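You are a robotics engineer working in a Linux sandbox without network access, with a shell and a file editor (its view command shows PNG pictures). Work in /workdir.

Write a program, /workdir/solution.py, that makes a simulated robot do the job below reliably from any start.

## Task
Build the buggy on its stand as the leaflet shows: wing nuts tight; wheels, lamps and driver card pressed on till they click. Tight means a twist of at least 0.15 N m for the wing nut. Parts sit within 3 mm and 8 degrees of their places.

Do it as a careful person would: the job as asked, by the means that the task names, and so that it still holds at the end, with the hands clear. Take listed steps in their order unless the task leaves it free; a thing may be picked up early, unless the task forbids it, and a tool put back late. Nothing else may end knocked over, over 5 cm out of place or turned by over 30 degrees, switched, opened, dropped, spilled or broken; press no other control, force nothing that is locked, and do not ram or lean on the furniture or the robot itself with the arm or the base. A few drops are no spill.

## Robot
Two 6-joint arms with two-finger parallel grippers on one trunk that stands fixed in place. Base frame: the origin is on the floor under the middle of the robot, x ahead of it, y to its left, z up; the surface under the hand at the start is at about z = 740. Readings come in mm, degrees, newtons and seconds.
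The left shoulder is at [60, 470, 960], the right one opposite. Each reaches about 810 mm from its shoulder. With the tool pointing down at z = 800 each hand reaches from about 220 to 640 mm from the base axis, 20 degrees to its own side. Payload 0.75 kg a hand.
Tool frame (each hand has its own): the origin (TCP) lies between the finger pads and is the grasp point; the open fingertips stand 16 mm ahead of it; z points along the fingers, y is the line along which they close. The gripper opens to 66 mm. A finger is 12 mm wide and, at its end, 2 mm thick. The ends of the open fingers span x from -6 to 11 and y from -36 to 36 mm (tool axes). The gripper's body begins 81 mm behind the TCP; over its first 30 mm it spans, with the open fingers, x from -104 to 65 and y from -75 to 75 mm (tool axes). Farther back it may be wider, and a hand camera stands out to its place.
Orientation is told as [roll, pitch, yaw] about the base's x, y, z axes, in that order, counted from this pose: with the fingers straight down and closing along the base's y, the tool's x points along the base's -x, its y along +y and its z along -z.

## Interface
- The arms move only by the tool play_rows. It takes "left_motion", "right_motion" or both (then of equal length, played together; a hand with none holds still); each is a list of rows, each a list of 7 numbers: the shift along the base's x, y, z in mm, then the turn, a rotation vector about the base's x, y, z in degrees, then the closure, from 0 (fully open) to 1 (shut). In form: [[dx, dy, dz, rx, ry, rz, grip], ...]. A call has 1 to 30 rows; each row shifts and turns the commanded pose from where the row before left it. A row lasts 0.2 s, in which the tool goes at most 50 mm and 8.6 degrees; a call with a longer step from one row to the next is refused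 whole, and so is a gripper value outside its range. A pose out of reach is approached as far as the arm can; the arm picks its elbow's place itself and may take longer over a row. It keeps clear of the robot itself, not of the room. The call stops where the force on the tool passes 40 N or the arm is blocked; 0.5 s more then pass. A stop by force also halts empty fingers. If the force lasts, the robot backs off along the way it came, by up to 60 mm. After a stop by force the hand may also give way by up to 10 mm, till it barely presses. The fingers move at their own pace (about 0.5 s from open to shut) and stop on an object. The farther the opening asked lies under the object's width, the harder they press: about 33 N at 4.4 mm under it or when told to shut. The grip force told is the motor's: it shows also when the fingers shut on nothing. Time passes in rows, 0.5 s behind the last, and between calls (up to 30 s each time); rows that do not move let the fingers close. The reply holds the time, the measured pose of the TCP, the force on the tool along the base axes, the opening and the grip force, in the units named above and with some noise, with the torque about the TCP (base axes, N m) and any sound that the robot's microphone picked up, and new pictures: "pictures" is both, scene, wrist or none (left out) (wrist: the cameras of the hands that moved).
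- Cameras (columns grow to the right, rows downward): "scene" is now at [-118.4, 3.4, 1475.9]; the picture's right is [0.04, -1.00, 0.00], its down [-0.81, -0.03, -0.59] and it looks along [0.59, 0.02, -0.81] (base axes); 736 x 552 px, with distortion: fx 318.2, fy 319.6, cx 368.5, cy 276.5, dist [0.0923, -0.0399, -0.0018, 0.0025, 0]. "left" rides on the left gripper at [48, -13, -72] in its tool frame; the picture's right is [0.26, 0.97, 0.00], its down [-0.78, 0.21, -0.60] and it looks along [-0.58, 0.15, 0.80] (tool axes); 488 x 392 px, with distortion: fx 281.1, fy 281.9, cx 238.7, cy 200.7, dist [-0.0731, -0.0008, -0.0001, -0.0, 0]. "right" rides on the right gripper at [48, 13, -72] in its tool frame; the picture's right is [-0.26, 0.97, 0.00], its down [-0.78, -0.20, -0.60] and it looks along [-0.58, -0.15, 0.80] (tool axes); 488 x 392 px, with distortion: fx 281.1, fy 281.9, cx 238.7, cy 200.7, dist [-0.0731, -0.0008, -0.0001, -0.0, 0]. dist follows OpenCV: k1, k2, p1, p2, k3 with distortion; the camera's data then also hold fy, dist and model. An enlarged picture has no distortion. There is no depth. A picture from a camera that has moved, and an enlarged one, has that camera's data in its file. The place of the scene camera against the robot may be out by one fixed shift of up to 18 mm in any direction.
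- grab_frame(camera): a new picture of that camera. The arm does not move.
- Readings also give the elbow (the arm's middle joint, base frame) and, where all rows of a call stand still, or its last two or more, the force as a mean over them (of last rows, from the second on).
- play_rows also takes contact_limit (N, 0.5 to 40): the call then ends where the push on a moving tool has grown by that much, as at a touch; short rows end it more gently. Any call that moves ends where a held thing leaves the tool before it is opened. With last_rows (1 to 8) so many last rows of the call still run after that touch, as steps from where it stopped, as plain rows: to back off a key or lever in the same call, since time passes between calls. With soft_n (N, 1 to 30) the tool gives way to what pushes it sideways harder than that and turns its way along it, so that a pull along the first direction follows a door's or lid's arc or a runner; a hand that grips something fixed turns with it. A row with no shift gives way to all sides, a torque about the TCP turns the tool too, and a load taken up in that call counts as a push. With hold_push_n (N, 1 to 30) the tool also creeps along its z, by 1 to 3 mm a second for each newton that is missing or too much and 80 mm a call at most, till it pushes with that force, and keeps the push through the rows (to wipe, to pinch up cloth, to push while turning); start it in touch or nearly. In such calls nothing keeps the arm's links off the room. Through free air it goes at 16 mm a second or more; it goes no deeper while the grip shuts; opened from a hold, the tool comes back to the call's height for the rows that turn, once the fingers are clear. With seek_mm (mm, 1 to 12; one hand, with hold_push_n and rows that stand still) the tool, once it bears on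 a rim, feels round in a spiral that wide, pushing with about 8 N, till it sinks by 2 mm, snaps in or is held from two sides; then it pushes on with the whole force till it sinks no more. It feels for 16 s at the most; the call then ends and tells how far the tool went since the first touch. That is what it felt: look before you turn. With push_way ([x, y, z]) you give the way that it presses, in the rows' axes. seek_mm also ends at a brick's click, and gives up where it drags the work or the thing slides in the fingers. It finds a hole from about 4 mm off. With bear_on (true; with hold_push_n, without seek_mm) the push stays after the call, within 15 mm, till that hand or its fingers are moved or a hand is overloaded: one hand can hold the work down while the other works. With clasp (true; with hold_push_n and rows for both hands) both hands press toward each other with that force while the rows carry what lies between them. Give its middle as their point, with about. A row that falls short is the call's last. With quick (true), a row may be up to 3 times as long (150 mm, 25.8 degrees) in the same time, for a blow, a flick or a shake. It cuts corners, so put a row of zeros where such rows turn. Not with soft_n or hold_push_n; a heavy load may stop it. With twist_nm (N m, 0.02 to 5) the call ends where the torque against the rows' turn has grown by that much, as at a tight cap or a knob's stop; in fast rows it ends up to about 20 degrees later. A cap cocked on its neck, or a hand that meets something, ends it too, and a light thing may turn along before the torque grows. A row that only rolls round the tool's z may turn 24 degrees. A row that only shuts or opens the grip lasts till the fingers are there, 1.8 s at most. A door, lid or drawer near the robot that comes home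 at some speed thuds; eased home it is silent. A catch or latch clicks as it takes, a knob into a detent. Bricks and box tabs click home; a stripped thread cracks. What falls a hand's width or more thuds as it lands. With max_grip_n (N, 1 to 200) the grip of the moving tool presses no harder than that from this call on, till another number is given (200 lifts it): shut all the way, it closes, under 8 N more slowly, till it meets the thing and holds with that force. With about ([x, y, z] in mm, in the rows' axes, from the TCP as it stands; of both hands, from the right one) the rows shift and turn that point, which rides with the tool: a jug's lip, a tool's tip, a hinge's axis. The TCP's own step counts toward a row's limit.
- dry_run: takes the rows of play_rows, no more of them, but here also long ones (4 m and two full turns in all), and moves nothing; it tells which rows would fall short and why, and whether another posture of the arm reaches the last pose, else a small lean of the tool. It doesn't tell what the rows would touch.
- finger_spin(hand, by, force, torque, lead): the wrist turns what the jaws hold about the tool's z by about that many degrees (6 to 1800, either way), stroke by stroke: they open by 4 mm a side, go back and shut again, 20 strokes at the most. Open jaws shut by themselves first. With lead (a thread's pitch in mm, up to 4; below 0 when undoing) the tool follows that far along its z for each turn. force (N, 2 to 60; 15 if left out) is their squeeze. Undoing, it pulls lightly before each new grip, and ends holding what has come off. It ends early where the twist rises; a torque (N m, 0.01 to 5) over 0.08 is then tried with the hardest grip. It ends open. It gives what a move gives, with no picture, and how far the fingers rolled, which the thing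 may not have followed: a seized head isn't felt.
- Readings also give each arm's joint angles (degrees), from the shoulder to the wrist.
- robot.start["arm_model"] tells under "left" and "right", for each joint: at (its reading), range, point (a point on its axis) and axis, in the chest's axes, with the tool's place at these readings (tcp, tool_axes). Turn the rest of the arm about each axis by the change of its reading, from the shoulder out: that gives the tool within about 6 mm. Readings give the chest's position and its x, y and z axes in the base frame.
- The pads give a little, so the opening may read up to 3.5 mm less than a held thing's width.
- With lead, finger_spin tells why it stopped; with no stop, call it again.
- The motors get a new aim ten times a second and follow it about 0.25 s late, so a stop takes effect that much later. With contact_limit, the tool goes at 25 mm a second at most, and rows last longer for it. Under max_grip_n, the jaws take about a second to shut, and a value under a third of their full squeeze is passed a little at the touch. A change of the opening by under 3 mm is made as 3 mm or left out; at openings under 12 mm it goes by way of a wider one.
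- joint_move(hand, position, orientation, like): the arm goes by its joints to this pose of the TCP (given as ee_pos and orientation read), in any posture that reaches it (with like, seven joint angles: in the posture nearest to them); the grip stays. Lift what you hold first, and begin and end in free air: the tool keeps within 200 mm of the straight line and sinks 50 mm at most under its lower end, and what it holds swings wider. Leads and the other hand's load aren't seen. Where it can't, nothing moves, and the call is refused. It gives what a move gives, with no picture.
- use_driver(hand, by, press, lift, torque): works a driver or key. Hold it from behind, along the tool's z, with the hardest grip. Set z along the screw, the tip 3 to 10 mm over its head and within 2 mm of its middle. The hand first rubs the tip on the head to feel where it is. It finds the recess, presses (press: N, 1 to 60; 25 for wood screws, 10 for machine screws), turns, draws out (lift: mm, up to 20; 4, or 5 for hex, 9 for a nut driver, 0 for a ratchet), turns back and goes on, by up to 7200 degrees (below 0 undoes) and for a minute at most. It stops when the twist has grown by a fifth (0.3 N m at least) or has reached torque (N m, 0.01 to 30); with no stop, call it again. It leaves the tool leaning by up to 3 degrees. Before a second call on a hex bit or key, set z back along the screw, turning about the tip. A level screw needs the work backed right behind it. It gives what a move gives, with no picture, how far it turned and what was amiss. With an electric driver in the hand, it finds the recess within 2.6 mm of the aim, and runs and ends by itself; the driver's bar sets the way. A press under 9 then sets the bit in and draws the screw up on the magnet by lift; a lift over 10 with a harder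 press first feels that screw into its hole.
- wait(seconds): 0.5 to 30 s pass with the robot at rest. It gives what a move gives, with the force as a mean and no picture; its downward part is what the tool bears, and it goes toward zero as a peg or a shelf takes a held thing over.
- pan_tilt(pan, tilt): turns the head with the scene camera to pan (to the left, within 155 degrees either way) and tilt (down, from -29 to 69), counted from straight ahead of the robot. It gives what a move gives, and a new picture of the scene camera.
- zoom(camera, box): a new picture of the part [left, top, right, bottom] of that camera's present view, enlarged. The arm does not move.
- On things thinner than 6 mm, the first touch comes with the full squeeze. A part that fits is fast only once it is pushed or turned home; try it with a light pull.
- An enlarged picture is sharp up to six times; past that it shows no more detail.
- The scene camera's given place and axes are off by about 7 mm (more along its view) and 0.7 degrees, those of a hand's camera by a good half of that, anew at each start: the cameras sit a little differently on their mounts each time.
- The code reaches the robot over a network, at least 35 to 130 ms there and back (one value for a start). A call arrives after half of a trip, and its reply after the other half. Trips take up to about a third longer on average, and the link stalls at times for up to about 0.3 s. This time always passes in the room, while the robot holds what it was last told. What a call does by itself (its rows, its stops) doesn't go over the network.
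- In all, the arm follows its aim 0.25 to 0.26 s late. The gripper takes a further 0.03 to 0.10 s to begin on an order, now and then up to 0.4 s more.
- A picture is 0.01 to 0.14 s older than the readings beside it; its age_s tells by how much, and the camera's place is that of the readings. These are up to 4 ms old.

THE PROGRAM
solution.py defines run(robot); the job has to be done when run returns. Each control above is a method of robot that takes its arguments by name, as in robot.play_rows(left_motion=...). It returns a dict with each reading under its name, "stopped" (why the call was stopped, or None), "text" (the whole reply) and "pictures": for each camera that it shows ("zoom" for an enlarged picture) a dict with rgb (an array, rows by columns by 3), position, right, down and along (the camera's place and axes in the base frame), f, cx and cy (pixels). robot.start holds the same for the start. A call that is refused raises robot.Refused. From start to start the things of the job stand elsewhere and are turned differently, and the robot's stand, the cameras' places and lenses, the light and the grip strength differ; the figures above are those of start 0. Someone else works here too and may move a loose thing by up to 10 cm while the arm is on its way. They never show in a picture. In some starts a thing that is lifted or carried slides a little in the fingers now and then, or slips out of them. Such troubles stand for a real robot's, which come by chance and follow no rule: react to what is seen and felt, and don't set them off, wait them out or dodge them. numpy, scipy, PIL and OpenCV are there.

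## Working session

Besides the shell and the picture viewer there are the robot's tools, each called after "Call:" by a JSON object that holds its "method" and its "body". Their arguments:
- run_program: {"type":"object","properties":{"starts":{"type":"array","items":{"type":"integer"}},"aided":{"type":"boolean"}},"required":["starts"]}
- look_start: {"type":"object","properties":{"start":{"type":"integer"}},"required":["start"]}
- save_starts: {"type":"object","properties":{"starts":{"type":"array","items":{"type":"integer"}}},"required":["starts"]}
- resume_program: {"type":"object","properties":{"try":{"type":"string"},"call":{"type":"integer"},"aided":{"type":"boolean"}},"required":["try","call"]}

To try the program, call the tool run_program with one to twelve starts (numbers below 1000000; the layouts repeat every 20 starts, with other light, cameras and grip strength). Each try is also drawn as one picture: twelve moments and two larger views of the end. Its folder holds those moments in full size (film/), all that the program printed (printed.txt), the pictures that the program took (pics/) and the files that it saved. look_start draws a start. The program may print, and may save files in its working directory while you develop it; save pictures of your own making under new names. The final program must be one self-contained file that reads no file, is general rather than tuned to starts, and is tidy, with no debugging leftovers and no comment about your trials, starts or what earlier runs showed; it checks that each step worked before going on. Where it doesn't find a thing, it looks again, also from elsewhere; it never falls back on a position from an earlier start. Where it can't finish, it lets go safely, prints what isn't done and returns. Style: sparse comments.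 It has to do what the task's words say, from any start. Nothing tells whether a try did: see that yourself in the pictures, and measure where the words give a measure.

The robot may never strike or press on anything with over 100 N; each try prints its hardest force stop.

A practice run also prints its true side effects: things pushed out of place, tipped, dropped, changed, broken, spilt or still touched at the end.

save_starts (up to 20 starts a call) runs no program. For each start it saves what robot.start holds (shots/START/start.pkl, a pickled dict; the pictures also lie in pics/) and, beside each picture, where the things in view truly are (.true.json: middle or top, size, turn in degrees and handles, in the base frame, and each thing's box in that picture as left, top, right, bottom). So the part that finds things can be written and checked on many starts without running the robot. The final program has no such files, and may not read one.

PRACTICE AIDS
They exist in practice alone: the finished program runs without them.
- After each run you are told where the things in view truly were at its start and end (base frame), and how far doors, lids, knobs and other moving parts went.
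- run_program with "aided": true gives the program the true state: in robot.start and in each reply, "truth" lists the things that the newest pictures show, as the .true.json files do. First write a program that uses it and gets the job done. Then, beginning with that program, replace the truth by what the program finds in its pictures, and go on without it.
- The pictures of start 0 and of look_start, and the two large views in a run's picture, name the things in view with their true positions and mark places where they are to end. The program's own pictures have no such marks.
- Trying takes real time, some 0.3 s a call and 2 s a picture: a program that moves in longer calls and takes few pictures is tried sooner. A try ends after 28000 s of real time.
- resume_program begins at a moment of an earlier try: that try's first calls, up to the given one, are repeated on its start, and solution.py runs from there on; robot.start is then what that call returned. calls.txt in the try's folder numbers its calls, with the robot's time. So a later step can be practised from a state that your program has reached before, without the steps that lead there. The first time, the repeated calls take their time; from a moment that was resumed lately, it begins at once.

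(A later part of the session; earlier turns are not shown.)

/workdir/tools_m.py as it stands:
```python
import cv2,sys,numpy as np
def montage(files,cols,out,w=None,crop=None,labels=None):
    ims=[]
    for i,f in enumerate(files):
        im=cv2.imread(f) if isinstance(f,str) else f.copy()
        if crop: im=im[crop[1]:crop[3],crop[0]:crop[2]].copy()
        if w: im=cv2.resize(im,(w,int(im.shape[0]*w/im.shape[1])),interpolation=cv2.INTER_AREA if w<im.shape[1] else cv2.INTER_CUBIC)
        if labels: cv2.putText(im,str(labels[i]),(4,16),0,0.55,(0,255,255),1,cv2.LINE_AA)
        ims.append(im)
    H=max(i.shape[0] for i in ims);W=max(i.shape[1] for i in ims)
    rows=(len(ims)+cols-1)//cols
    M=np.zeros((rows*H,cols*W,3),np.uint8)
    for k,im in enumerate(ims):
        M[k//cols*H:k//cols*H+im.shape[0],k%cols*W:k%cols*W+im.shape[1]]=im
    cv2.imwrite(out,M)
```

```bash
cd /workdir; cat kin.py lib.py dev2.py
```

```text
import numpy as np, math
from scipy.spatial.transform import Rotation as Rot
R0=np.diag([-1.,1,-1])
def Rrpy(o): return Rot.from_euler('xyz',o,degrees=True).as_matrix()@R0
def rv(v): return Rot.from_rotvec(v,degrees=True).as_matrix()
def tov(R): return Rot.from_matrix(R).as_rotvec(degrees=True)
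USED=[0,1,3,4,5,6]
def fk_model(m,q):
    R=np.eye(3);t=np.zeros(3);ax=[];pt=[]
    for j,i in enumerate(USED):
        a=np.array(m['axis'][i]);a=a/np.linalg.norm(a);p=np.array(m['point'][i])
        ax.append(R@a);pt.append(R@p+t)
        Ri=rv(a*(q[j]-m['at'][i])); t=R@(p-Ri@p)+t; R=R@Ri
    return R@np.array(m['tcp'])+t,R@np.array(m['tool_axes']).T,np.array(ax),np.array(pt)
SIDE={'left':1,'right':-1}
LIM=np.array([[-175,175],[-104,70],[2,178],[-175,175],[-105,126],[-175,175.]])
LU=math.hypot(59.55,300);AU=math.degrees(math.atan2(59.55,300));LF=300.;LT=199.75
def Rz(a):
    c,s=math.cos(math.radians(a)),math.sin(math.radians(a));return np.array([[c,-s,0],[s,c,0],[0,0,1.]])
def Ry(a):
    c,s=math.cos(math.radians(a)),math.sin(math.radians(a));return np.array([[c,0,s],[0,1,0],[-s,0,c]])
def Rx(a):
    c,s=math.cos(math.radians(a)),math.sin(math.radians(a));return np.array([[1,0,0],[0,c,-s],[0,s,c]])
def fk(h,q):
    s=SIDE[h];S=np.array([60,470.*s,960]);A=Rz(-s*q[0]);B=A@Ry(q[1]);E=S+B@[59.55,0,300]
    C=B@Ry(q[2]);W=E+C[:,2]*LF;R=C@Rz(-s*q[3])@Ry(q[4])@Rz(-s*q[5])
    return W+R[:,2]*LT,R
def ik(h,p,R,margin=0):
    s=SIDE[h];W=np.array(p)-R[:,2]*LT-[60,470*s,960]
    az=math.degrees(math.atan2(W[1],W[0]));r=math.hypot(W[0],W[1]);d=math.hypot(r,W[2])
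    if d>=LU+LF: return None
    a=math.degrees(math.acos((LU*LU+d*d-LF*LF)/(2*LU*d)));b=math.degrees(math.acos((LF*LF+d*d-LU*LU)/(2*LF*d)))
    th=math.degrees(math.atan2(r,W[2]));q2=th-a-AU;q3=th+b-q2
    M=(Rz(az)@Ry(th+b)).T@R
    q5=math.degrees(math.acos(np.clip(M[2,2],-1,1)));q4=math.degrees(math.atan2(M[1,2],M[0,2]));q6=math.degrees(math.atan2(M[2,1],-M[2,0]))
    q=np.array([-s*az,q2,q3,-s*q4,q5,-s*q6])
    return q if np.all(q>=LIM[:,0]+margin) and np.all(q<=LIM[:,1]-margin) else None
import glob,os
for _f in sorted(glob.glob('/workdir/src/*.py')):
    exec(compile(open(_f).read(),_f,'exec'))
import pickle
from tools_m import montage
np.set_printoptions(precision=2,suppress=True,linewidth=170)
def overlay(v,movers,others=(),scale=1,count=1500):
    im=cv2.resize(v.rgb[...,::-1],None,fx=scale,fy=scale,interpolation=cv2.INTER_CUBIC)
    e=Edges(v,list(movers),list(others),4,count)
    if e.n:
        met=(e.score*np.exp(-.5*(e.offset/1.5)**2)).max(1)
        for p,m in zip(e.uv,met):
            cv2.circle(im,tuple(int(round(((x+.5)*scale-.5)*16)) for x in p),12,(0,255,0) if m>.4 else (0,0,255),-1,cv2.LINE_AA,4)
    return im
def render(v,things):
    uv=np.stack(np.meshgrid(np.arange(v.w),np.arange(v.h)),-1).reshape(-1,2).astype(float)
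    return cast(things,v.T[:3,3],v.rays(uv))[1].reshape(v.h,v.w,3).astype(np.uint8)[...,::-1].copy()
def ortho(v,x0,x1,y0,y1,z,s):
    xs=np.arange(x1,x0,-1/s);ys=np.arange(y1,y0,-1/s)
    P=np.stack(np.broadcast_arrays(xs[:,None],ys[None,:],z),-1).astype(float)
    uv=v.project(P)[0].astype(np.float32)
    return cv2.remap(v.rgb[...,::-1],uv[...,0],uv[...,1],cv2.INTER_CUBIC)
def lastrun(s=None):
    return sorted(glob.glob('/workdir/runs/*_start%s'%('*' if s is None else s)))[-1]
def loadpic(f):
    import json
    d=json.load(open(f[:-4]+'.json')); d['rgb']=cv2.imread(f)[...,::-1].copy(); return d
from dev1 import *
class Bot2(Bot1):
    def jmove(s,h,p,R,tag=None):
        o=Rot.from_matrix(R@R0).as_euler('xyz',degrees=True)
        s.cmd[h]=(np.array(p,float),R)
        return s.call('joint_move',tag=tag,hand=h,position=list(map(float,p)),orientation=list(map(float,o)))
    def q(s,h): return ik(h,*s.pose(h))
    def qc(s,h): return ik(h,*s.cmd[h])
    def qrows(s,h,Q,tag=None,pictures='none',**k):
        P=[s.cmd[h]]+[fk(h,q) for q in Q]
        rows=[[*(P[i+1][0]-P[i][0]),*tov(P[i+1][1]@P[i][1].T),s.g[h]] for i in range(len(Q))]
        s.cmd[h]=P[-1]; q0=s.q(h)
        r=s.call('play_rows',tag=tag,pictures=pictures,**{h+'_motion':rows},**k); s.log[-1].update(Q=np.array(Q),q0=q0,q1=s.q(h))
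        return r
```

```bash
cd /workdir; cat pmodel.py t5.py dev0.py dev1.py t12.py t13.py t14.py est.py
```

```text
from lib import *
BLUE,TAN,DARK,TYRE,RED=(65,100,150),(190,170,120),(58,58,64),(48,46,46),(130,36,42)
YELLOW,STEEL,WHITE,TEAL,GREY=(212,162,26),(135,140,148),(215,212,205),(55,135,135),(96,96,104)
GREEN,AMBER,TABLE,HOLE,GOLD,PINK=(55,130,75),(228,120,24),(150,150,152),(18,20,24),(225,185,70),(150,115,130)
P0=dict(mx=170,my=420,gx=0,gy=0,mt=1.5,
 cx=16,c0=-105,c1=105,cw=46,ct=26,cth=4,
 pi=5,po=75,pyi=21,pyo=45.5,pw=2,ph=6,
 bx=57,bhx=7,bhy=18,bh=21,sr=2.5,sh=42,dy=13,dr=2,dh=27,
 fx=-92,fy=30,fr=2.2,fh=20,
 sx=-12,shx=4.5,shy=17.5,sh2=7,six=1.6,siy=15,
 tx=22,thx=11.5,thy=15.5,tw=2,th=9,
 kx=92,kr=7.5,ki=4.6,kh=15,
 e0=-112,ehy=20,eh=26,shx2=20,sy1=53,
 hx=36,hy=-353,hl=17,hw=5.5,hg=1.7,hh=7,
 qx=110,qy=-340,qr=9,qh=14,
 r0=-35,r1=61,ry=340,rd=24,rw=3,rh=8,
 wd=15,wl=12,ww=2,wh=5)
P0.update({'X%d'%x:0 for x in range(-160,161,20)}); P0.update({'Y%d'%y:0 for y in range(-400,401,20)})
def frame(x,y,hx,hy,w,z0,z1,col,wy=None):
    wy=w if wy is None else wy
    return [box(x-hx,x+hx,y-hy,y-hy+wy,z0,z1,col),box(x-hx,x+hx,y+hy-wy,y+hy,z0,z1,col),
            box(x-hx,x-hx+w,y-hy+wy,y+hy-wy,z0,z1,col),box(x+hx-w,x+hx,y-hy+wy,y+hy-wy,z0,z1,col)]
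class A:
    def __init__(s,d): s.__dict__.update(d)
def board(d):
    p=A(d)
    S=[box(-p.mx+p.gx,p.mx+p.gx,-p.my+p.gy,p.my+p.gy,-.3,0,BLUE),box(-p.mx+p.gx,p.mx+p.gx,-p.my+p.gy,p.my+p.gy,-9,-.3,TAN,trust=.1),box(-215,500,-700,680,-40,-9,TABLE,trust=0)]
    S+=[box(p.cx+p.e0,p.cx+p.c0-.4,-p.ehy,p.ehy,0,p.eh,TAN),box(p.cx+p.c1+.4,p.cx-p.e0,-p.ehy,p.ehy,0,p.eh,TAN),box(p.cx-p.shx2,p.cx+p.shx2,p.cw+.4,p.sy1,0,p.eh,TAN),box(p.cx-p.shx2,p.cx+p.shx2,-p.sy1,-p.cw-.4,0,p.eh,TAN)]
    S+=[box(p.hx+a,p.hx+b,p.hy-p.hl,p.hy+p.hl,0,p.hh,TAN) for a,b in((-p.hw,-p.hg),(p.hg,p.hw))]
    S+=[rod((p.qx,p.qy),p.qr,0,p.qh,TAN)]
    S+=[box(p.r0,p.r1,p.ry+s*p.rd-p.rw,p.ry+s*p.rd+p.rw,0,p.rh,TAN) for s in(-1,1)]
    S+=[box(x+s*p.wd-p.ww,x+s*p.wd+p.ww,y-p.wl,y+p.wl,0,p.wh,TAN) for s in(-1,1) for x in(-107,-17) for y in(-134,134)]
    L=[[(x+d['X%d'%x],-400,0),(x+d['X%d'%x],400,0)] for x in range(-160,161,20)]+[[(-160,y+d['Y%d'%y],0),(160,y+d['Y%d'%y],0)] for y in range(-400,401,20)]
    sh=Shape(S,L); sh.rawlines=np.array(L,float); return sh
def chassis(d):
    p=A(d);t=p.ct
    S=[box(p.c0,p.c1,-p.cw,p.cw,t-p.cth,t,TAN)]
    for a in(-1,1):
        for b in(-1,1): S+=frame(a*(p.pi+p.po)/2,b*(p.pyi+p.pyo)/2,(p.po-p.pi)/2,(p.pyo-p.pyi)/2,p.pw,t,t+p.ph,DARK)
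        S+=[box(a*p.bx-p.bhx,a*p.bx+p.bhx,-p.bhy,p.bhy,t,t+p.bh,DARK),rod((a*p.bx,0),p.sr,t+p.bh,t+p.sh,STEEL,sides=12,trust=.5)]
        S+=[rod((a*p.bx,b*p.dy),p.dr,t+p.bh,t+p.dh,STEEL,sides=12,trust=.3) for b in(-1,1)]
        S+=[rod((p.fx,a*p.fy),p.fr,t,t+p.fh,(110,110,110),sides=12,trust=.5)]
    S+=frame(p.sx,0,p.shx,p.shy,p.shx-p.six,t,t+p.sh2,(250,248,240),p.shy-p.siy)+frame(p.tx,0,p.thx,p.thy,p.tw,t,t+p.th,DARK)
    S+=[rod((p.kx,0),p.kr,t,t+p.kh,DARK),rod((p.kx,0),p.ki,t+p.kh,t+p.kh+.02,HOLE)]
    return Shape(S)

def raw(sh):
    a=np.concatenate([s.a for s in sh.solids]);b=np.concatenate([s.b for s in sh.solids])
    if hasattr(sh,'rawlines'): a=np.r_[a,sh.rawlines[:,0]];b=np.r_[b,sh.rawlines[:,1]]
    return a,b
def bundle(P,free,objs,groups,widths,sig=2.,count=900,others=lambda g:[],verbose=True):
    """objs: list of [builder,T,prior6x6 or None]; groups: list of dict(views,prior,objs(optional idx))"""
    P00=dict(P); nz=len(free)
    for width in widths:
        builders={o[0] for o in objs}; base={b:b(P) for b in builders}; D={}
        for b in builders:
            a0,b0=raw(base[b]); D[b]=[]
            for k in free:
                Q=Watch(P); 
                if k not in USEDK.setdefault(b,None) if USEDK.get(b) else False: D[b].append(None); continue
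                Q[k]=P[k]+.01; a1,b1=raw(b(Q)); da,db=(a1-a0)*100,(b1-b0)*100
                D[b].append((da,db) if np.abs(da).max()+np.abs(db).max()>0 else None)
            USEDK[b]={k for k,x in zip(free,D[b]) if x is not None}|{k for k in P if k not in free}
        N=nz+6*len(objs)+6*len(groups); H=np.eye(N); g=np.zeros(N); qs=[]
        sg=np.array([sig[k] if isinstance(sig,dict) else sig for k in free])
        g[:nz]=-np.array([P[k]-P00[k] for k in free])/sg
        for gi,G in enumerate(groups):
            idx=G.get('objs',range(len(objs))); mv=[(base[objs[i][0]],objs[i][1]) for i in idx]; q=[]
            for v in G['views']:
                e=Edges(v,mv,others(G),int(max(5,width*3)),count)
                if not e.n: continue
                pull=e.score*np.exp(-.5*(e.offset/width)**2); pk=pull.argmax(1); r=np.arange(e.n); w=pull[r,pk]*e.weight; res=e.offset[r,pk]
                q.append((e.score*np.exp(-.5*(e.offset/1.5)**2)).max(1)@e.weight/e.weight.sum())
                J=np.zeros((e.n,N)); sl=e.slopes()
                J[:,nz+6*len(objs)+6*gi:][:,:6]=-e.jacobian(v.T[:3,3])@G['prior']
                for m,i in enumerate(idx):
                    b,T,pr=objs[i]; sel=np.nonzero(e.owner==m)[0]; sh=base[b]
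                    if not len(sel): continue
                    if pr is not None: J[sel,nz+6*i:nz+6*i+6]=e.jacobian(T[:3,3])[sel]@pr
                    src=sh.source[e.edge[sel]]; sp=sh.span[e.edge[sel]]; t=(sp[:,0]+(sp[:,1]-sp[:,0])*e.part[sel])[:,None]
                    for k,dd in enumerate(D[b]):
                        if dd is not None: J[sel,k]=((dd[0][src]*(1-t)+dd[1][src]*t)@T[:3,:3].T*sl[sel]).sum(1)*sg[k]
                w=w*.3/width; H+=J.T@(J*w[:,None]); g+=J.T@(w*res)
            qs.append(np.mean(q) if q else 0); G['q']=qs[-1]
        z=np.linalg.solve(H,g); sd=np.sqrt(np.diag(np.linalg.inv(H)))
        for k,dz,s_ in zip(free,z,sg): P[k]+=dz*s_
        for i,o in enumerate(objs):
            if o[2] is not None: o[1]=motion(o[2]@z[nz+6*i:][:6],o[1][:3,3])@o[1]
        for gi,G in enumerate(groups):
            M=motion(G['prior']@z[nz+6*len(objs)+6*gi:][:6],G['views'][0].T[:3,3])
            for v in G['views']: v.T=M@v.T
        if verbose: print(width,'q',round(np.mean(qs),3),end='; ')
    print()
    return {k:(round(P[k],2),round(s_*x,2)) for k,s_,x in zip(free,sg,sd)}
USEDK={}
class Watch(dict): pass
def handgroups(run,TB):
    d=pickle.load(open(run+'/log.pkl','rb')); G=[]
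    for i,r in enumerate(d['log']):
        if not r['pics']: continue
        for c,p in r['pics'].items():
            if c in('left','right'): G.append(dict(hand=c,tag=r['tag'],i=i,rec=r,views=[View(p,inv(TB)@camera_pose(p))],T0=inv(TB)@camera_pose(p),prior=spread(3,1)))
            elif c=='zoom' and G and norm(p['position']-apply(TB,G[-1]['T0'][:3,3]))<3: G[-1]['views'].append(View(p,inv(TB)@camera_pose(p)))
    return G
from pmodel import *
import sys
P,TC,cams=pickle.load(open('tmp/fit1.pkl','rb'))
G=handgroups('runs/007_start2',pose((470,150,749)))
for g,Ts in zip(G,cams):
    for v,T in zip(g['views'],Ts): v.T=T
    g['prior']=spread(.1,.03)
BO=[(board(P),np.eye(4)),(chassis(P),TC)]
def roundbox(x0,x1,y0,y1,z0,z1,r,col,**k):
    def ring(i,z):
        c=r*.6
        a0,a1,b0,b1=x0+i,x1-i,y0+i,y1-i; c2=c-i*.586 if i else c
        return [(a0+c2,b0,z),(a1-c2,b0,z),(a1,b0+c2,z),(a1,b1-c2,z),(a1-c2,b1,z),(a0+c2,b1,z),(a0,b1-c2,z),(a0,b0+c2,z)]
    s=Solid([ring(r*.6,z0),ring(0,z0+r*.6),ring(0,z1-r*.6),ring(r*.6,z1)],col,curved=True,**k); s.smooth[:]=True
    return s
def flats(r,w,n=5):
    t=np.linspace(-1,1,n)*math.asin(w/r)
    return [(r*math.sin(a),r*math.cos(a)) for a in t]+[(-r*math.sin(a),-r*math.cos(a)) for a in t]
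def motor(d):
    p=A(d)
    return Shape([roundbox(p.a,p.b,-p.w,p.w,-p.h,p.h,p.r,YELLOW),prism(flats(p.cr,p.cw),p.b,p.c,(140,160,180),'x',curved=True,trust=.5),
      prism(flats(p.cr,p.cw),p.c,p.d,(185,188,188),'x',curved=True,trust=.5),box(p.s0,p.s1,-p.sw,p.sw,-p.sh,p.sh,WHITE,trust=.5),rod((0,0),p.er,p.d,p.e,(185,188,188),'x',trust=.5,sides=12),
      rod((0,0),p.br,p.w,p.bl,(180,135,20),'y',sides=16),lathe((0,0),[(p.sr,p.bl),(p.sr,p.sl-p.ch),(p.sr-p.ch*.6,p.sl)],(195,190,190),'y',sides=12)])
def wheel(d):
    p=A(d)
    return Shape([rod((0,0),p.r,-p.w,p.w,TYRE,'y',sides=40),rod((0,0),p.dr,p.w,p.dl,RED,'y',sides=32),rod((0,0),p.hr,-p.hl,-p.w,RED,'y',sides=16)])
def bar(d):
    p=A(d)
    return Shape([box(-p.w,p.w,-p.l,p.l,-p.h,p.h,TEAL)]+[rod((0,y),r,-p.h-.02,p.h+.02,HOLE,sides=16) for y,r in((0,p.r0),(p.y,p.r1),(-p.y,p.r1))])
def bumper(d):
    p=A(d)
    return Shape([box(-p.w,p.w,-p.l,p.l,-p.h,p.h,GREY)]+[rod((0,y),p.r1,-p.h-.02,p.h+.02,HOLE,sides=16) for y in(p.y,-p.y)])
def nut(d):
    p=A(d); W=[(p.x0,p.z0),(p.x1,p.z1),(p.x2,p.z2),(p.x3,p.z3),(p.x4,p.z4)]
    return Shape([rod((0,0),p.r,0,p.h,(125,125,130),sides=16)]+[prism([(s*x,z) for x,z in W],-p.t,p.t,(125,125,130),'y') for s in(-1,1)])
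def battery(d):
    p=A(d)
    return Shape([roundbox(-p.w,p.w,-p.l,p.l,0,p.h,1.,(36,40,52)),box(-p.w-.03,p.w+.03,-p.bl,p.bl,p.b0,p.b1,(40,130,85))]+[rod((0,y),p.r,p.h,p.h2,(100,100,105),sides=12,trust=.3) for y in(p.y,-p.y)])
def card(d):
    p=A(d)
    return Shape([box(-p.t,p.t,-p.w,p.w,0,p.h,GREEN),box(-p.hx,p.hx,-p.hw,p.hw,p.h0,p.h1,(66,66,72))]+[box(-p.t-.03,p.t+.03,(k-2.5)*p.gs-p.gw,(k-2.5)*p.gs+p.gw,p.g0,p.g1,GOLD,trust=.5) for k in range(6)])
def mast(d):
    p=A(d)
    return Shape([rod((0,0),p.r,0,p.h,(165,145,105),sides=16),rod((0,0),p.r+.05,p.f0,p.f1,PINK,sides=16,trust=.4),box(p.r,p.fl,-.4,.4,p.f0,p.f1,PINK)])
def lamp(d):
    p=A(d)
    return Shape([rod((0,0),p.r,0,p.h,(205,205,203),sides=20),lathe((0,0),[(p.r1,p.h),(p.r2,p.h+3),(p.r3,p.h+6),(p.r4,p.h+8),(p.r5,p.t)],AMBER,sides=16)])
def W(x,y,z): return vec(x-465,y-150,z-749)
flat=spread((3,3,1),(.3,.3,3))
CASES=dict(
 motor=(motor,dict(a=-11.5,b=25.5,w=9.4,h=11.2,r=1.5,cr=10,cw=7.6,c=45,d=49.5,e=51.5,er=4.5,s0=43,s1=46,sw=8.6,sh=11,br=4.3,bl=13,sr=2.7,sl=22.6,ch=1),pose(W(385,375.5,760)),spread((3,3,.05),(.1,.1,3))),
 wheel=(wheel,dict(r=26,w=7.5,dr=22,dl=9,hr=6,hl=9),pose(W(363,284,775)),spread(3,(1,.001,3))),
 bar=(bar,dict(w=8,l=42,h=3,r0=3,r1=2.7,y=13.5),pose(W(457,490,760)),spread((3,3,.05),(.1,.1,3))),
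 bumper=(bumper,dict(w=9,l=46,h=6,r1=3,y=30),pose(W(532,563,755),rot(Z*79)),spread((3,3,.05),(.1,.1,3))),
 nut=(nut,dict(r=5.5,h=7,t=1.2,x0=4.5,z0=1,x1=12,z1=5,x2=14,z2=13,x3=11.5,z3=16,x4=4.5,z4=7),pose(W(349,529,754.5),rot(Z*32)@rot(X*-90))@pose((0,0,-8)),spread((3,3,.1),(6,6,8))),
 battery=(battery,dict(w=8.8,l=13.2,h=45,bl=12,b0=33,b1=44,r=3.4,y=6.4,h2=48),pose(W(372,-243,749),rot(Z*74)),spread((3,3,.01),(.1,.1,3))),
 card=(card,dict(t=.8,w=15,h=42,hx=5.8,hw=10,h0=23,h1=41,gs=4.6,gw=1.4,g0=1,g1=9),pose(W(475,-141,753),rot(Z*-16)@rot(Y*90)),spread((4,4,3),(6,6,6))),
 mast=(mast,dict(r=4,h=105,f0=80,f1=101,fl=30),pose(W(580,-190,749),rot(Z*-90)),spread((2,2,.01),(1,1,6))),
 lamp=(lamp,dict(r=7,h=8.5,r1=6.9,r2=6.7,r3=5.2,r4=3,r5=1,t=18),pose(W(314,92,756),rot(Z*-35)@rot(Y*90))@pose((0,0,-9)),spread((3,3,.05),(2,2,10))))
if __name__=='__main__':
  ims=[];out={}
  for n in sys.argv[1:]:
    b,Q,T,pr=CASES[n]; gs=[g for g in G if g['tag']==n]; best=None
    alts=[T]+([T@pose((0,0,9))@pose(R=rot(X*180))@pose((0,0,-9))] if n in('nut','lamp') else [])
    if n=='lamp': alts=[pose(W(314,92,756),rot(Z*a)@rot(Y*90))@pose((0,0,-9)) for a in range(0,360,30)]
    for T1 in alts:
        f=track([v for g in gs for v in g['views'][1:]],[(b(Q),T1)],BO,apply(T1,b(Q).centre),pr)
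        if best is None or f.quality>best[0]: best=(f.quality,f.M@T1)
    objs=[[b,best[1],pr]]
    r=bundle(Q,list(Q),objs,gs,[6,5,4,3,2,1.5,1.2,1],1.5,count=400,others=lambda g:BO,verbose=False)
    T=objs[0][1]; out[n]=(Q,T); print(n,round(best[0],2),[round(g['q'],2) for g in gs],T[:3,3],Rotation.from_matrix(T[:3,:3]).as_euler('xyz',degrees=True),' '.join(f'{k}={v[0]}' for k,v in r.items()))
    for g in gs[1:3] if len(gs)>2 else gs:
        v=g['views'][-1]; c=v.project(apply(T,b(Q).centre))[0]; im=overlay(v,[(b(Q),T)],BO,count=300); x=int(np.clip(c[0]-170,0,148)); y=int(np.clip(c[1]-150,0,92)); ims.append(im[y:y+300,x:x+340])
  montage(ims,5,'tmp/a.png')
import numpy as np, pickle, os, math
from scipy.spatial.transform import Rotation as Rot
R0=np.diag([-1.,1,-1])
def Rrpy(o): return Rot.from_euler('xyz',o,degrees=True).as_matrix()@R0
def rv(v): return Rot.from_rotvec(v,degrees=True).as_matrix()
def tov(R): return Rot.from_matrix(R).as_rotvec(degrees=True)
def ori(yaw=0,pitch=0,roll=0): return Rrpy([roll,pitch,yaw])
class Bot:
    def __init__(s,robot):
        s.r=robot; s.last=robot.start; s.log=[]; s.g={'left':0,'right':0}; s.n=0
        s.cmd={h:s.pose(h) for h in ('left','right')}
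    def pose(s,h): return np.array(s.last[h+'_ee_pos'],float),Rrpy(s.last[h+'_orientation'])
    def call(s,name,tag=None,**k):
        r=getattr(s.r,name)(**k); s.n+=1
        if 'left_ee_pos' in r: s.last=r
        rec={a:b for a,b in s.last.items() if a not in('pictures','truth')}
        rec.update(n=s.n,name=name,tag=tag,pics=r.get('pictures'),text=r.get('text'),cmd={h:s.cmd[h] for h in s.cmd},truth=r.get('truth'))
        s.log.append(rec)
        return r
    def go(s,h,p,R,speed=40,pictures='none',tag=None,still=1,**k):
        p0,Rc=s.cmd[h]; d=np.array(p,float)-p0; w=tov(R@Rc.T)
        n=max(1,math.ceil(max(np.linalg.norm(d)/speed,np.linalg.norm(w)/8)))
        rows=[[*(d/n),*(w/n),s.g[h]]]*n+[[0]*6+[s.g[h]]]*still
        s.cmd[h]=(np.array(p,float),R)
        while rows:
            r=s.call('play_rows',tag=tag,pictures=pictures if len(rows)<=30 else 'none',**{h+'_motion':rows[:30]},**k); rows=rows[30:]
            if r['stopped']: print('STOP',r['stopped']); break
        return r
    def err(s,h):
        p,R=s.pose(h); return np.round(p-s.cmd[h][0],1),np.round(tov(R@s.cmd[h][1].T),1)
    def zoom(s,cam,u,v,w,tag=None):
        W,H=(736,552) if cam=='scene' else (488,392)
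        h=w*H/W; u=min(max(u,w/2),W-w/2); v=min(max(v,h/2),H-h/2)
        return s.call('zoom',tag=tag,camera=cam,box=[int(u-w/2),int(v-h/2),int(u+w/2),int(v+h/2)])
    def save(s,name='log.pkl'):
        pickle.dump(dict(start={k:v for k,v in s.r.start.items() if k!='pictures'},log=s.log),open(name,'wb'))
def px(p,P):
    d=np.array(P)-p['position']; z=d@p['along']
    return p['cx']+p['f']*(d@p['right'])/z, p['cy']+p['f']*(d@p['down'])/z
from dev0 import *
from kin import *
CAM={'left':(np.array([48,-13,-72.]),np.array([[.2588,.9659,0],[-.776,.208,-.596],[-.576,.154,.803]]).T),
     'right':(np.array([48,13,-72.]),np.array([[-.2588,.9659,0],[-.776,-.208,-.596],[-.576,-.154,.803]]).T)}
def lookpose(h,target,dist,yaw,pitch,up=18):
    R=Rz(yaw)@Ry(pitch)@R0; c,Rc=CAM[h]
    d=R@Rc@np.array([0,-math.sin(math.radians(up)),math.cos(math.radians(up))])
    return np.array(target)-d*dist-R@c,R
class Bot1(Bot):
    def jgo(s,h,p,R,pictures='none',tag=None,still=1,**k):
        q1=ik(h,p,R,1)
        if q1 is None: print('no ik',h,np.round(p)); return None
        p0,Rc=s.cmd[h]; q0=ik(h,p0,Rc)
        n=1
        while True:
            P=[fk(h,q0+(q1-q0)*i/n) for i in range(n+1)]
            rows=[[*(P[i+1][0]-P[i][0]),*tov(P[i+1][1]@P[i][1].T),s.g[h]] for i in range(n)]
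            a=np.array(rows)
            if np.linalg.norm(a[:,:3],axis=1).max()<40 and np.linalg.norm(a[:,3:6],axis=1).max()<8.3: break
            n+=1
        rows+=[[0]*6+[s.g[h]]]*still
        s.cmd[h]=(np.array(p,float),R)
        while rows:
            r=s.call('play_rows',tag=tag,pictures=pictures if len(rows)<=30 else 'none',**{h+'_motion':rows[:30]},**k); rows=rows[30:]
            if r['stopped'] or 'reach' in r['text']: print('STOP',r['stopped'],[l for l in r['text'].split('\n') if 'reach' in l]); break
        return r
from pmodel import *
from dev0 import Rrpy
K=(40,40,43)
F0=dict(a0=-5,b0=5,i0=0,o0=1.6, a1=-25,b1=14.5,i1=3.3,oa1=18,ob1=18, bx=20,bz=-48.5,br=10,bi=4,bo=24)
def finger(d,s):
    p=A(d)
    S=Solid([[(p.a0,s*p.i0,16),(p.b0,s*p.i0,16),(p.b0,s*p.o0,16),(p.a0,s*p.o0,16)],[(p.a1,s*p.i1,-33),(p.b1,s*p.i1,-33),(p.b1,s*p.ob1,-33),(p.a1,s*p.oa1,-33)]],K,curved=True); S.smooth[:]=True
    B=prism([(-25,-33),(14.5,-33),(24,-40),(29,-48),(24,-57),(-26,-57),(-30,-48)],s*3.5,s*25,K,'y',trust=0)
    return Shape([S,B,box(-22,22,s*4,s*25,-72,-57,K,trust=0)])
fl=lambda d:finger(d,1); fr=lambda d:finger(d,-1)
def tool(r,h): return pose(r[h+'_ee_pos'],Rrpy(r[h+'_orientation']))
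if __name__=='__main__':
    L=pickle.load(open('runs/013_start2/log.pkl','rb'))['log']
    objs=[];G=[];idx={}
    def ob(w):
        if w not in idx: idx[w]=[len(objs),len(objs)+1]; objs.extend([[fl,pose((0,w/2,0)),None],[fr,pose((0,-w/2,0)),None]])
        return idx[w]
    P=dict(F0)
    for r in L:
        if r['tag']=='near':
            v=View(r['pics']['zoom']); v.T=inv(tool(r,'left'))@v.T; o=ob(r['left_grip_width']); T0=v.T.copy()
            mv=[(objs[i][0](P),objs[i][1]) for i in o]
            pr=spread((8,8,1e-3),1e-3,v.T[:3,:3]); f=track([v],mv,[],vec(0,0,0),pr); v.T=inv(f.M)@v.T
            G.append(dict(views=[v],objs=o,prior=np.diag([10,10,10,1.2,1.2,1.2]),T0=T0))
    r=bundle(P,list(P)[:9],objs,G,[6,5,4,3,2,1.5,1.2,1,1],2.,count=500); print(r)
    for g in G: print(round(g['q'],2),g['views'][0].T[:3,3],g['T0'][:3,3],between(g['T0'],g['views'][0].T,vec(0,0,0)))
    pickle.dump((P,[g['views'][0].T for g in G]),open('tmp/fing.pkl','wb'))
    montage([overlay(g['views'][0],[(objs[i][0](P),objs[i][1]) for i in g['objs']],count=200) for g in G[:9]],3,'tmp/a.png',w=600)
from t12 import *
P,Ts=pickle.load(open('tmp/fing.pkl','rb'))
P.update(i0=0,o0=1.4,i1=5.2,oa1=23,ob1=23)
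objs=[];G=[];idx={}
def ob(w):
    if w not in idx: idx[w]=[len(objs),len(objs)+1]; objs.extend([[fl,pose((0,w/2,0)),None],[fr,pose((0,-w/2,0)),None]])
    return idx[w]
L=[r for r in pickle.load(open('runs/013_start2/log.pkl','rb'))['log'] if r['tag']=='near']
for k,(r,T) in enumerate(zip(L,Ts)):
    if k in(2,3,8,9): continue
    v=View(r['pics']['zoom']); T=T.copy(); T[:3,3]+=unit(T[:3,3])*22; v.T=T; G.append(dict(views=[v],objs=ob(r['left_grip_width']),prior=np.diag([10,10,10,1.2,1.2,1.2])))
n0=len(G)
L=pickle.load(open('runs/008_start2/log.pkl','rb'))['log']
# one group per camera: openings differ per view, so shift objects per view
import pmodel
HG=[]
for h in('left','right'):
    for r in L:
        if r['tag'] and r['tag'][:2] in('g0','g1') and r['tag'] not in('g0.85','g0.95'):
            v=View(r['pics'][h]); v.T=inv(tool(r,h))@v.T; T0=v.T.copy(); o=ob(r[h+'_grip_width'])
            if r['tag']=='g0.25':
                f=track([v],[(objs[i][0](P),objs[i][1]) for i in o],[],v.T[:3,3],spread(2.5,.4)); M=inv(f.M); print(h,f.quality,between(T0,M@T0))
            v.T=M@v.T
            G.append(dict(views=[v],objs=o,prior=spread(1.,.2),T0=T0,h=h,w=r[h+'_grip_width']))
r=bundle(P,list(P)[:9],objs,G,[8,6,5,4,3,2,1.5,1.2,1,1,1,1],1.,count=500); print({k:tuple(map(float,v)) for k,v in r.items()})
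for g in G: print(round(g['q'],2),g['views'][0].T[:3,3],(g['h'],g['w'],between(g['T0'],g['views'][0].T)) if 'h' in g else '')
pickle.dump(P,open('tmp/fing2.pkl','wb'))
montage([overlay(g['views'][0],[(objs[i][0](P),objs[i][1]) for i in g['objs']],count=200) for g in G[n0:][::2]],4,'tmp/a.png')
from t12 import *
P=pickle.load(open('tmp/fing2.pkl','rb')); out=[]
for s in range(20):
    r=pickle.load(open(f'shots/{s}/start.pkl','rb'))
    for h in('left','right'):
        v=View(r['pictures'][h]); v.T=inv(tool(r,h))@v.T; w=r[h+'_grip_width']; T0=v.T.copy()
        mv=[(fl(P),pose((4.4,w/2,0))),(fr(P),pose((4.4,-w/2,0)))]
        f=track([v],mv,[],v.T[:3,3],spread(4,.6)); v.T=inv(f.M)@v.T
        d=between(T0,v.T); out.append(np.r_[f.quality,d,v.T[:3,3]*(1,1 if h=='right' else -1,1),np.sqrt(np.diag(f.cov))])
out=np.array(out); g=out[:,0]>.7; print(out[:,0]); print(out[g].mean(0)); print(out[g].std(0))
L=[r for r in pickle.load(open('runs/013_start2/log.pkl','rb'))['log']]
near=[r for r in L if r['tag']=='near']; wide=[L[L.index(r)-1] if 0 else L[r['n']-2] for r in near]
ims=[]
for k in(4,1):
    v=View(near[k]['pics']['zoom']); T=pickle.load(open('tmp/fing.pkl','rb'))[1][k].copy(); T[:3,3]+=unit(T[:3,3])*22; v.T=pose((4.4,0,0))@T
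    f=track([v],[(fl(P),pose((4.4,33,0))),(fr(P),pose((4.4,-33,0)))],[],vec(0,0,0),spread(3,1)); v.T=inv(f.M)@v.T
    w=View(wide[k]['pics']['zoom']); w.T=v.T@inv(camera_pose(near[k]['pics']['zoom']))@w.T
    im=cv2.resize(np.uint8(255*(w.rgb[...,::-1]/255.)**.6),None,fx=1.35,fy=1.35)
    for a in range(-120,121,20):
        for z in range(-260,21,20):
            p=w.project(vec(a,0,z) if k==4 else vec(0,a,z))[0]*1.35; cv2.circle(im,tuple(np.int32(p)),3 if a%100==0 and z%100==0 else 1,(0,0,255),-1)
    ims.append(im)
montage(ims,2,'tmp/a.png')
from lib import *
import kin
from dev0 import Rrpy
def jac(h,q):
    p,R=kin.fk(h,q);J=np.zeros((6,6))
    for j in range(6):
        p1,R1=kin.fk(h,q+np.eye(6)[j]*.01); J[:3,j]=(p1-p)/.01; J[3:,j]=rotvec(R1@R.T)/.01
    return J
def est(r,h='left'):
    q=np.array(r[h+'_joint angles'])[kin.USED]; p,R=kin.fk(h,q); J=jac(h,q)
    e=np.r_[vec(*r[h+'_ee_pos'])-p,rotvec(Rrpy(r[h+'_orientation'])@R.T)]
    W=1/np.r_[[.06]*3,[.04]*3]; A=J*W[:,None]
    return q+np.linalg.solve(A.T@A+np.eye(6)/.035**2,A.T@(e*W)),e
```

View /workdir/start0/pics/000_scene.png

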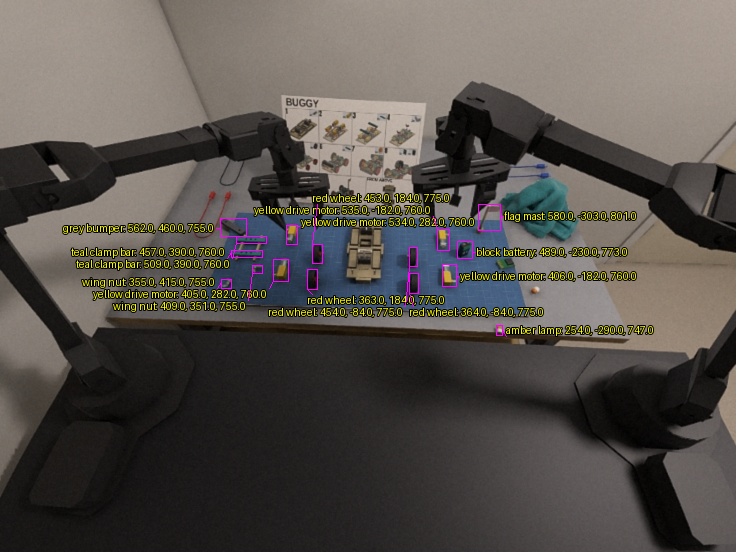

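```bash
cd /workdir; ls runs/004_start2 runs/004_start2/pics runs/007_start2/pics shots/2; cat shots/2/pics/000_scene.true.json | head -c 1500
```

```text
runs/004_start2:
calls.txt
film
film.png
pics
printed.txt
solution.py

runs/004_start2/pics:
000_left.json
000_left.png
000_right.json
000_right.png
000_scene.json
000_scene.png
002_scene.json
002_scene.png
003_zoom.json
003_zoom.png
004_zoom.json
004_zoom.png
005_zoom.json
005_zoom.png

runs/007_start2/pics:
000_left.json
000_left.png
000_right.json
000_right.png
000_scene.json
000_scene.png
004_left.json
004_left.png
006_zoom.json
006_zoom.png
007_zoom.json
007_zoom.png
008_zoom.json
008_zoom.png
011_left.json
011_left.png
013_zoom.json
013_zoom.png
014_zoom.json
014_zoom.png
015_zoom.json
015_zoom.png
019_left.json
019_left.png
020_zoom.json
020_zoom.png
021_zoom.json
021_zoom.png
022_zoom.json
022_zoom.png
026_left.json
026_left.png
027_zoom.json
027_zoom.png
028_zoom.json
028_zoom.png
029_zoom.json
029_zoom.png
033_left.json
033_left.png
034_zoom.json
034_zoom.png
038_left.json
038_left.png
039_zoom.json
039_zoom.png
043_left.json
043_left.png
044_zoom.json
044_zoom.png
047_left.json
047_left.png
049_zoom.json
049_zoom.png
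053_left.json
053_left.png
054_zoom.json
054_zoom.png
058_left.json
058_left.png
059_zoom.json
059_zoom.png
063_left.json
063_left.png
064_zoom.json
064_zoom.png
067_left.json
067_left.png
069_zoom.json
069_zoom.png
072_left.json
072_left.png
073_zoom.json
073_zoom.png
077_left.json
077_left.png
078_zoom.json
078_zoom.png
082_left.json
082_left.png
084_zoom.json
084_zoom.png
087_left.json
087_left.png
089_zoom.json
089_zoom.png
092_left.json
092_left.png
094_zoom.json
094_zoom.png
098_left.json
098_left.png
099_zoom.json
099_zoom.png
102_left.json
102_left.png
103_zoom.json
103_zoom.png
107_left.json
107_left.png
108_zoom.json
108_zoom.png
112_left.json
112_left.png
113_zoom.json
113_zoom.png
116_left.json
116_left.png
118_zoom.json
118_zoom.png
124_right.json
124_right.png
125_zoom.json
125_zoom.png
128_right.json
128_right.png
129_zoom.json
129_zoom.png
133_right.json
133_right.png
134_zoom.json
134_zoom.png
138_right.json
138_right.png
139_zoom.json
139_zoom.png
143_right.json
143_right.png
144_zoom.json
144_zoom.png
147_right.json
147_right.png
149_zoom.json
149_zoom.png
152_right.json
152_right.png
153_zoom.json
153_zoom.png
157_right.json
157_right.png
158_zoom.json
158_zoom.png
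160_right.json
160_right.png
161_zoom.json
161_zoom.png
162_zoom.json
162_zoom.png
164_right.json
164_right.png
165_zoom.json
165_zoom.png
166_zoom.json
166_zoom.png
167_right.json
167_right.png
169_zoom.json
169_zoom.png
170_zoom.json
170_zoom.png
173_right.json
173_right.png
174_zoom.json
174_zoom.png
175_right.json
175_right.png
176_zoom.json
176_zoom.png

shots/2:
pics
start.pkl
{"time_s": 0.0, "things": [{"name": "yellow drive motor", "centre": [405.0, 382.0, 760.0], "size": [63.0, 22.0, 32.0], "yaw": 0.0, "tilt": 90, "foot_top_z": [749.0, 771.0], "box": [244, 315, 265, 340]}, {"name": "yellow drive motor", "centre": [535.0, 382.0, 760.0], "size": [63.0, 22.0, 32.0], "yaw": 180.0, "tilt": 90, "foot_top_z": [749.0, 771.0], "box": [268, 278, 283, 299]}, {"name": "yellow drive motor", "centre": [405.0, -82.0, 760.0], "size": [63.0, 22.0, 32.0], "yaw": 0.0, "tilt": 90, "foot_top_z": [749.0, 771.0], "box": [437, 342, 453, 370]}, {"name": "yellow drive motor", "centre": [535.0, -82.0, 760.0], "size": [63.0, 22.0, 32.0], "yaw": -180.0, "tilt": 90, "foot_top_z": [749.0, 771.0], "box": [440, 300, 453, 324]}, {"name": "teal clamp bar", "centre": [457.0, 490.0, 760.0], "size": [84.0, 16.0, 6.0], "yaw": -90.0, "tilt": 0, "foot_top_z": [757.0, 763.0], "box": [204, 299, 238, 310]}, {"name": "teal clamp bar", "centre": [509.0, 490.0, 760.0], "size": [84.0, 16.0, 6.0], "yaw": -90.0, "tilt": 0, "foot_top_z": [757.0, 763.0], "box": [214, 285, 247, 295]}, {"name": "grey bumper", "centre": [532.0, 563.0, 755.0], "size": [92.0, 18.0, 12.0], "yaw": 169.0, "tilt": 0, "foot_top_z": [749.0, 761.0], "box": [194, 268, 223, 295]}, {"name": "block battery", "centre": [372.0, -243.0, 773.0], "size": [26.0, 18.0, 48.0], "yaw": -16.0, "tilt": 0, "foot_top_z": [749.0, 797.0], "box": [514, 366, 531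, 390]}, {"name": "flag mast", "centre": [580.0, -203.0, 801.0], "size": [34.0, 8.0, 1
```

```bash
cd /workdir; cat tools_m.py; python -c "
from tools_m import montage
import cv2
r='runs/007_start2/pics/'
ims=[cv2.imread(r+f) for f in ['019_left.png','020_zoom.png','021_zoom.png','026_left.png','027_zoom.png','028_zoom.png','033_left.png','034_zoom.png','039_zoom.png']]
montage(ims,3,'tmp/a.png')
"; python - <<'E'
import pickle
P,TC,cams=pickle.load(open('/workdir/tmp/fit1.pkl','rb'))
print({k:round(float(v),2) for k,v in P.items()}); print(TC.round(3))
print(pickle.load(open('/workdir/tmp/fing2.pkl','rb')))
E
```

```text
import cv2,sys,numpy as np
def montage(files,cols,out,w=None,crop=None,labels=None):
    ims=[]
    for i,f in enumerate(files):
        im=cv2.imread(f) if isinstance(f,str) else f.copy()
        if crop: im=im[crop[1]:crop[3],crop[0]:crop[2]].copy()
        if w: im=cv2.resize(im,(w,int(im.shape[0]*w/im.shape[1])),interpolation=cv2.INTER_AREA if w<im.shape[1] else cv2.INTER_CUBIC)
        if labels: cv2.putText(im,str(labels[i]),(4,16),0,0.55,(0,255,255),1,cv2.LINE_AA)
        ims.append(im)
    H=max(i.shape[0] for i in ims);W=max(i.shape[1] for i in ims)
    rows=(len(ims)+cols-1)//cols
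    M=np.zeros((rows*H,cols*W,3),np.uint8)
    for k,im in enumerate(ims):
        M[k//cols*H:k//cols*H+im.shape[0],k%cols*W:k%cols*W+im.shape[1]]=im
    cv2.imwrite(out,M)
{'mx': 169.5, 'my': 420.93, 'gx': 0.0, 'gy': 0.0, 'mt': 1.5, 'cx': 20.32, 'c0': -105.3, 'c1': 105.3, 'cw': 46.14, 'ct': 21.06, 'cth': 4.0, 'pi': 6.89, 'po': 76.78, 'pyi': 20.58, 'pyo': 45.93, 'pw': 2.67, 'ph': 5.62, 'bx': 55.45, 'bhx': 5.78, 'bhy': 17.89, 'bh': 21.55, 'sr': 2.48, 'sh': 38.38, 'dy': 13.62, 'dr': 1.21, 'dh': 27.6, 'fx': -94.65, 'fy': 30.2, 'fr': 2.44, 'fh': 18.25, 'sx': -18.15, 'shx': 4.81, 'shy': 18.88, 'sh2': 7.73, 'six': 1.49, 'siy': 16.92, 'tx': 15.11, 'thx': 11.84, 'thy': 16.31, 'tw': 2.5, 'th': 9.85, 'kx': 91.81, 'kr': 8.03, 'ki': 4.4, 'kh': 14.95, 'e0': -112.7, 'ehy': 20.08, 'eh': 20.04, 'shx2': 20.03, 'sy1': 52.31, 'hx': 35.54, 'hy': -352.06, 'hl': 17.1, 'hw': 5.51, 'hg': 1.52, 'hh': 7.72, 'qx': 116.13, 'qy': -341.97, 'qr': 10.06, 'qh': 15.72, 'r0': -29.99, 'r1': 66.61, 'ry': 342.19, 'rd': 25.21, 'rw': 2.96, 'rh': 7.94, 'wd': 12.33, 'wl': 11.23, 'ww': 1.89, 'wh': 4.99, 'X-160': 0.19, 'X-140': 0.08, 'X-120': 0.06, 'X-100': 0.09, 'X-80': 0.05, 'X-60': 0.02, 'X-40': 0.0, 'X-20': -0.03, 'X0': -0.04, 'X20': -0.06, 'X40': -0.05, 'X60': -0.08, 'X80': -0.11, 'X100': -0.14, 'X120': -0.15, 'X140': -0.19, 'X160': -0.27, 'Y-400': -0.87, 'Y-380': -1.12, 'Y-360': -1.34, 'Y-340': -0.76, 'Y-320': -1.03, 'Y-300': -0.37, 'Y-280': -0.66, 'Y-260': -0.9, 'Y-240': -0.35, 'Y-220': -0.62, 'Y-200': -0.68, 'Y-180': -0.42, 'Y-160': -0.69, 'Y-140': -0.14, 'Y-120': -0.42, 'Y-100': -0.73, 'Y-80': -0.17, 'Y-60': -0.4, 'Y-40': -0.49, 'Y-20': -0.12, 'Y0': -0.37, 'Y20': 0.2, 'Y40': -0.08, 'Y60': -0.23, 'Y80': 0.22, 'Y100': -0.05, 'Y120': 0.5, 'Y140': 0.33, 'Y160': 0.12, 'Y180': 0.66, 'Y200': 0.37, 'Y220': -0.11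, 'Y240': 0.74, 'Y260': 0.48, 'Y280': 1.04, 'Y300': 0.67, 'Y320': 0.42, 'Y340': 0.99, 'Y360': 0.75, 'Y380': 0.66, 'Y400': 1.09}
[[ 1.    -0.    -0.    20.312]
 [ 0.     1.     0.     0.093]
 [ 0.    -0.     1.    -0.   ]
 [ 0.     0.     0.     1.   ]]
{'a0': np.float64(-5.337380027434786), 'b0': np.float64(4.777983013007789), 'i0': np.float64(0.023001274335340164), 'o0': np.float64(1.5237004884671774), 'a1': np.float64(-23.936286582871148), 'b1': np.float64(14.040761288462209), 'i1': np.float64(5.233435608094448), 'oa1': np.float64(23.606174244514374), 'ob1': np.float64(23.4543351177425), 'bx': 20, 'bz': -48.5, 'br': 10, 'bi': 4, 'bo': 24}
```

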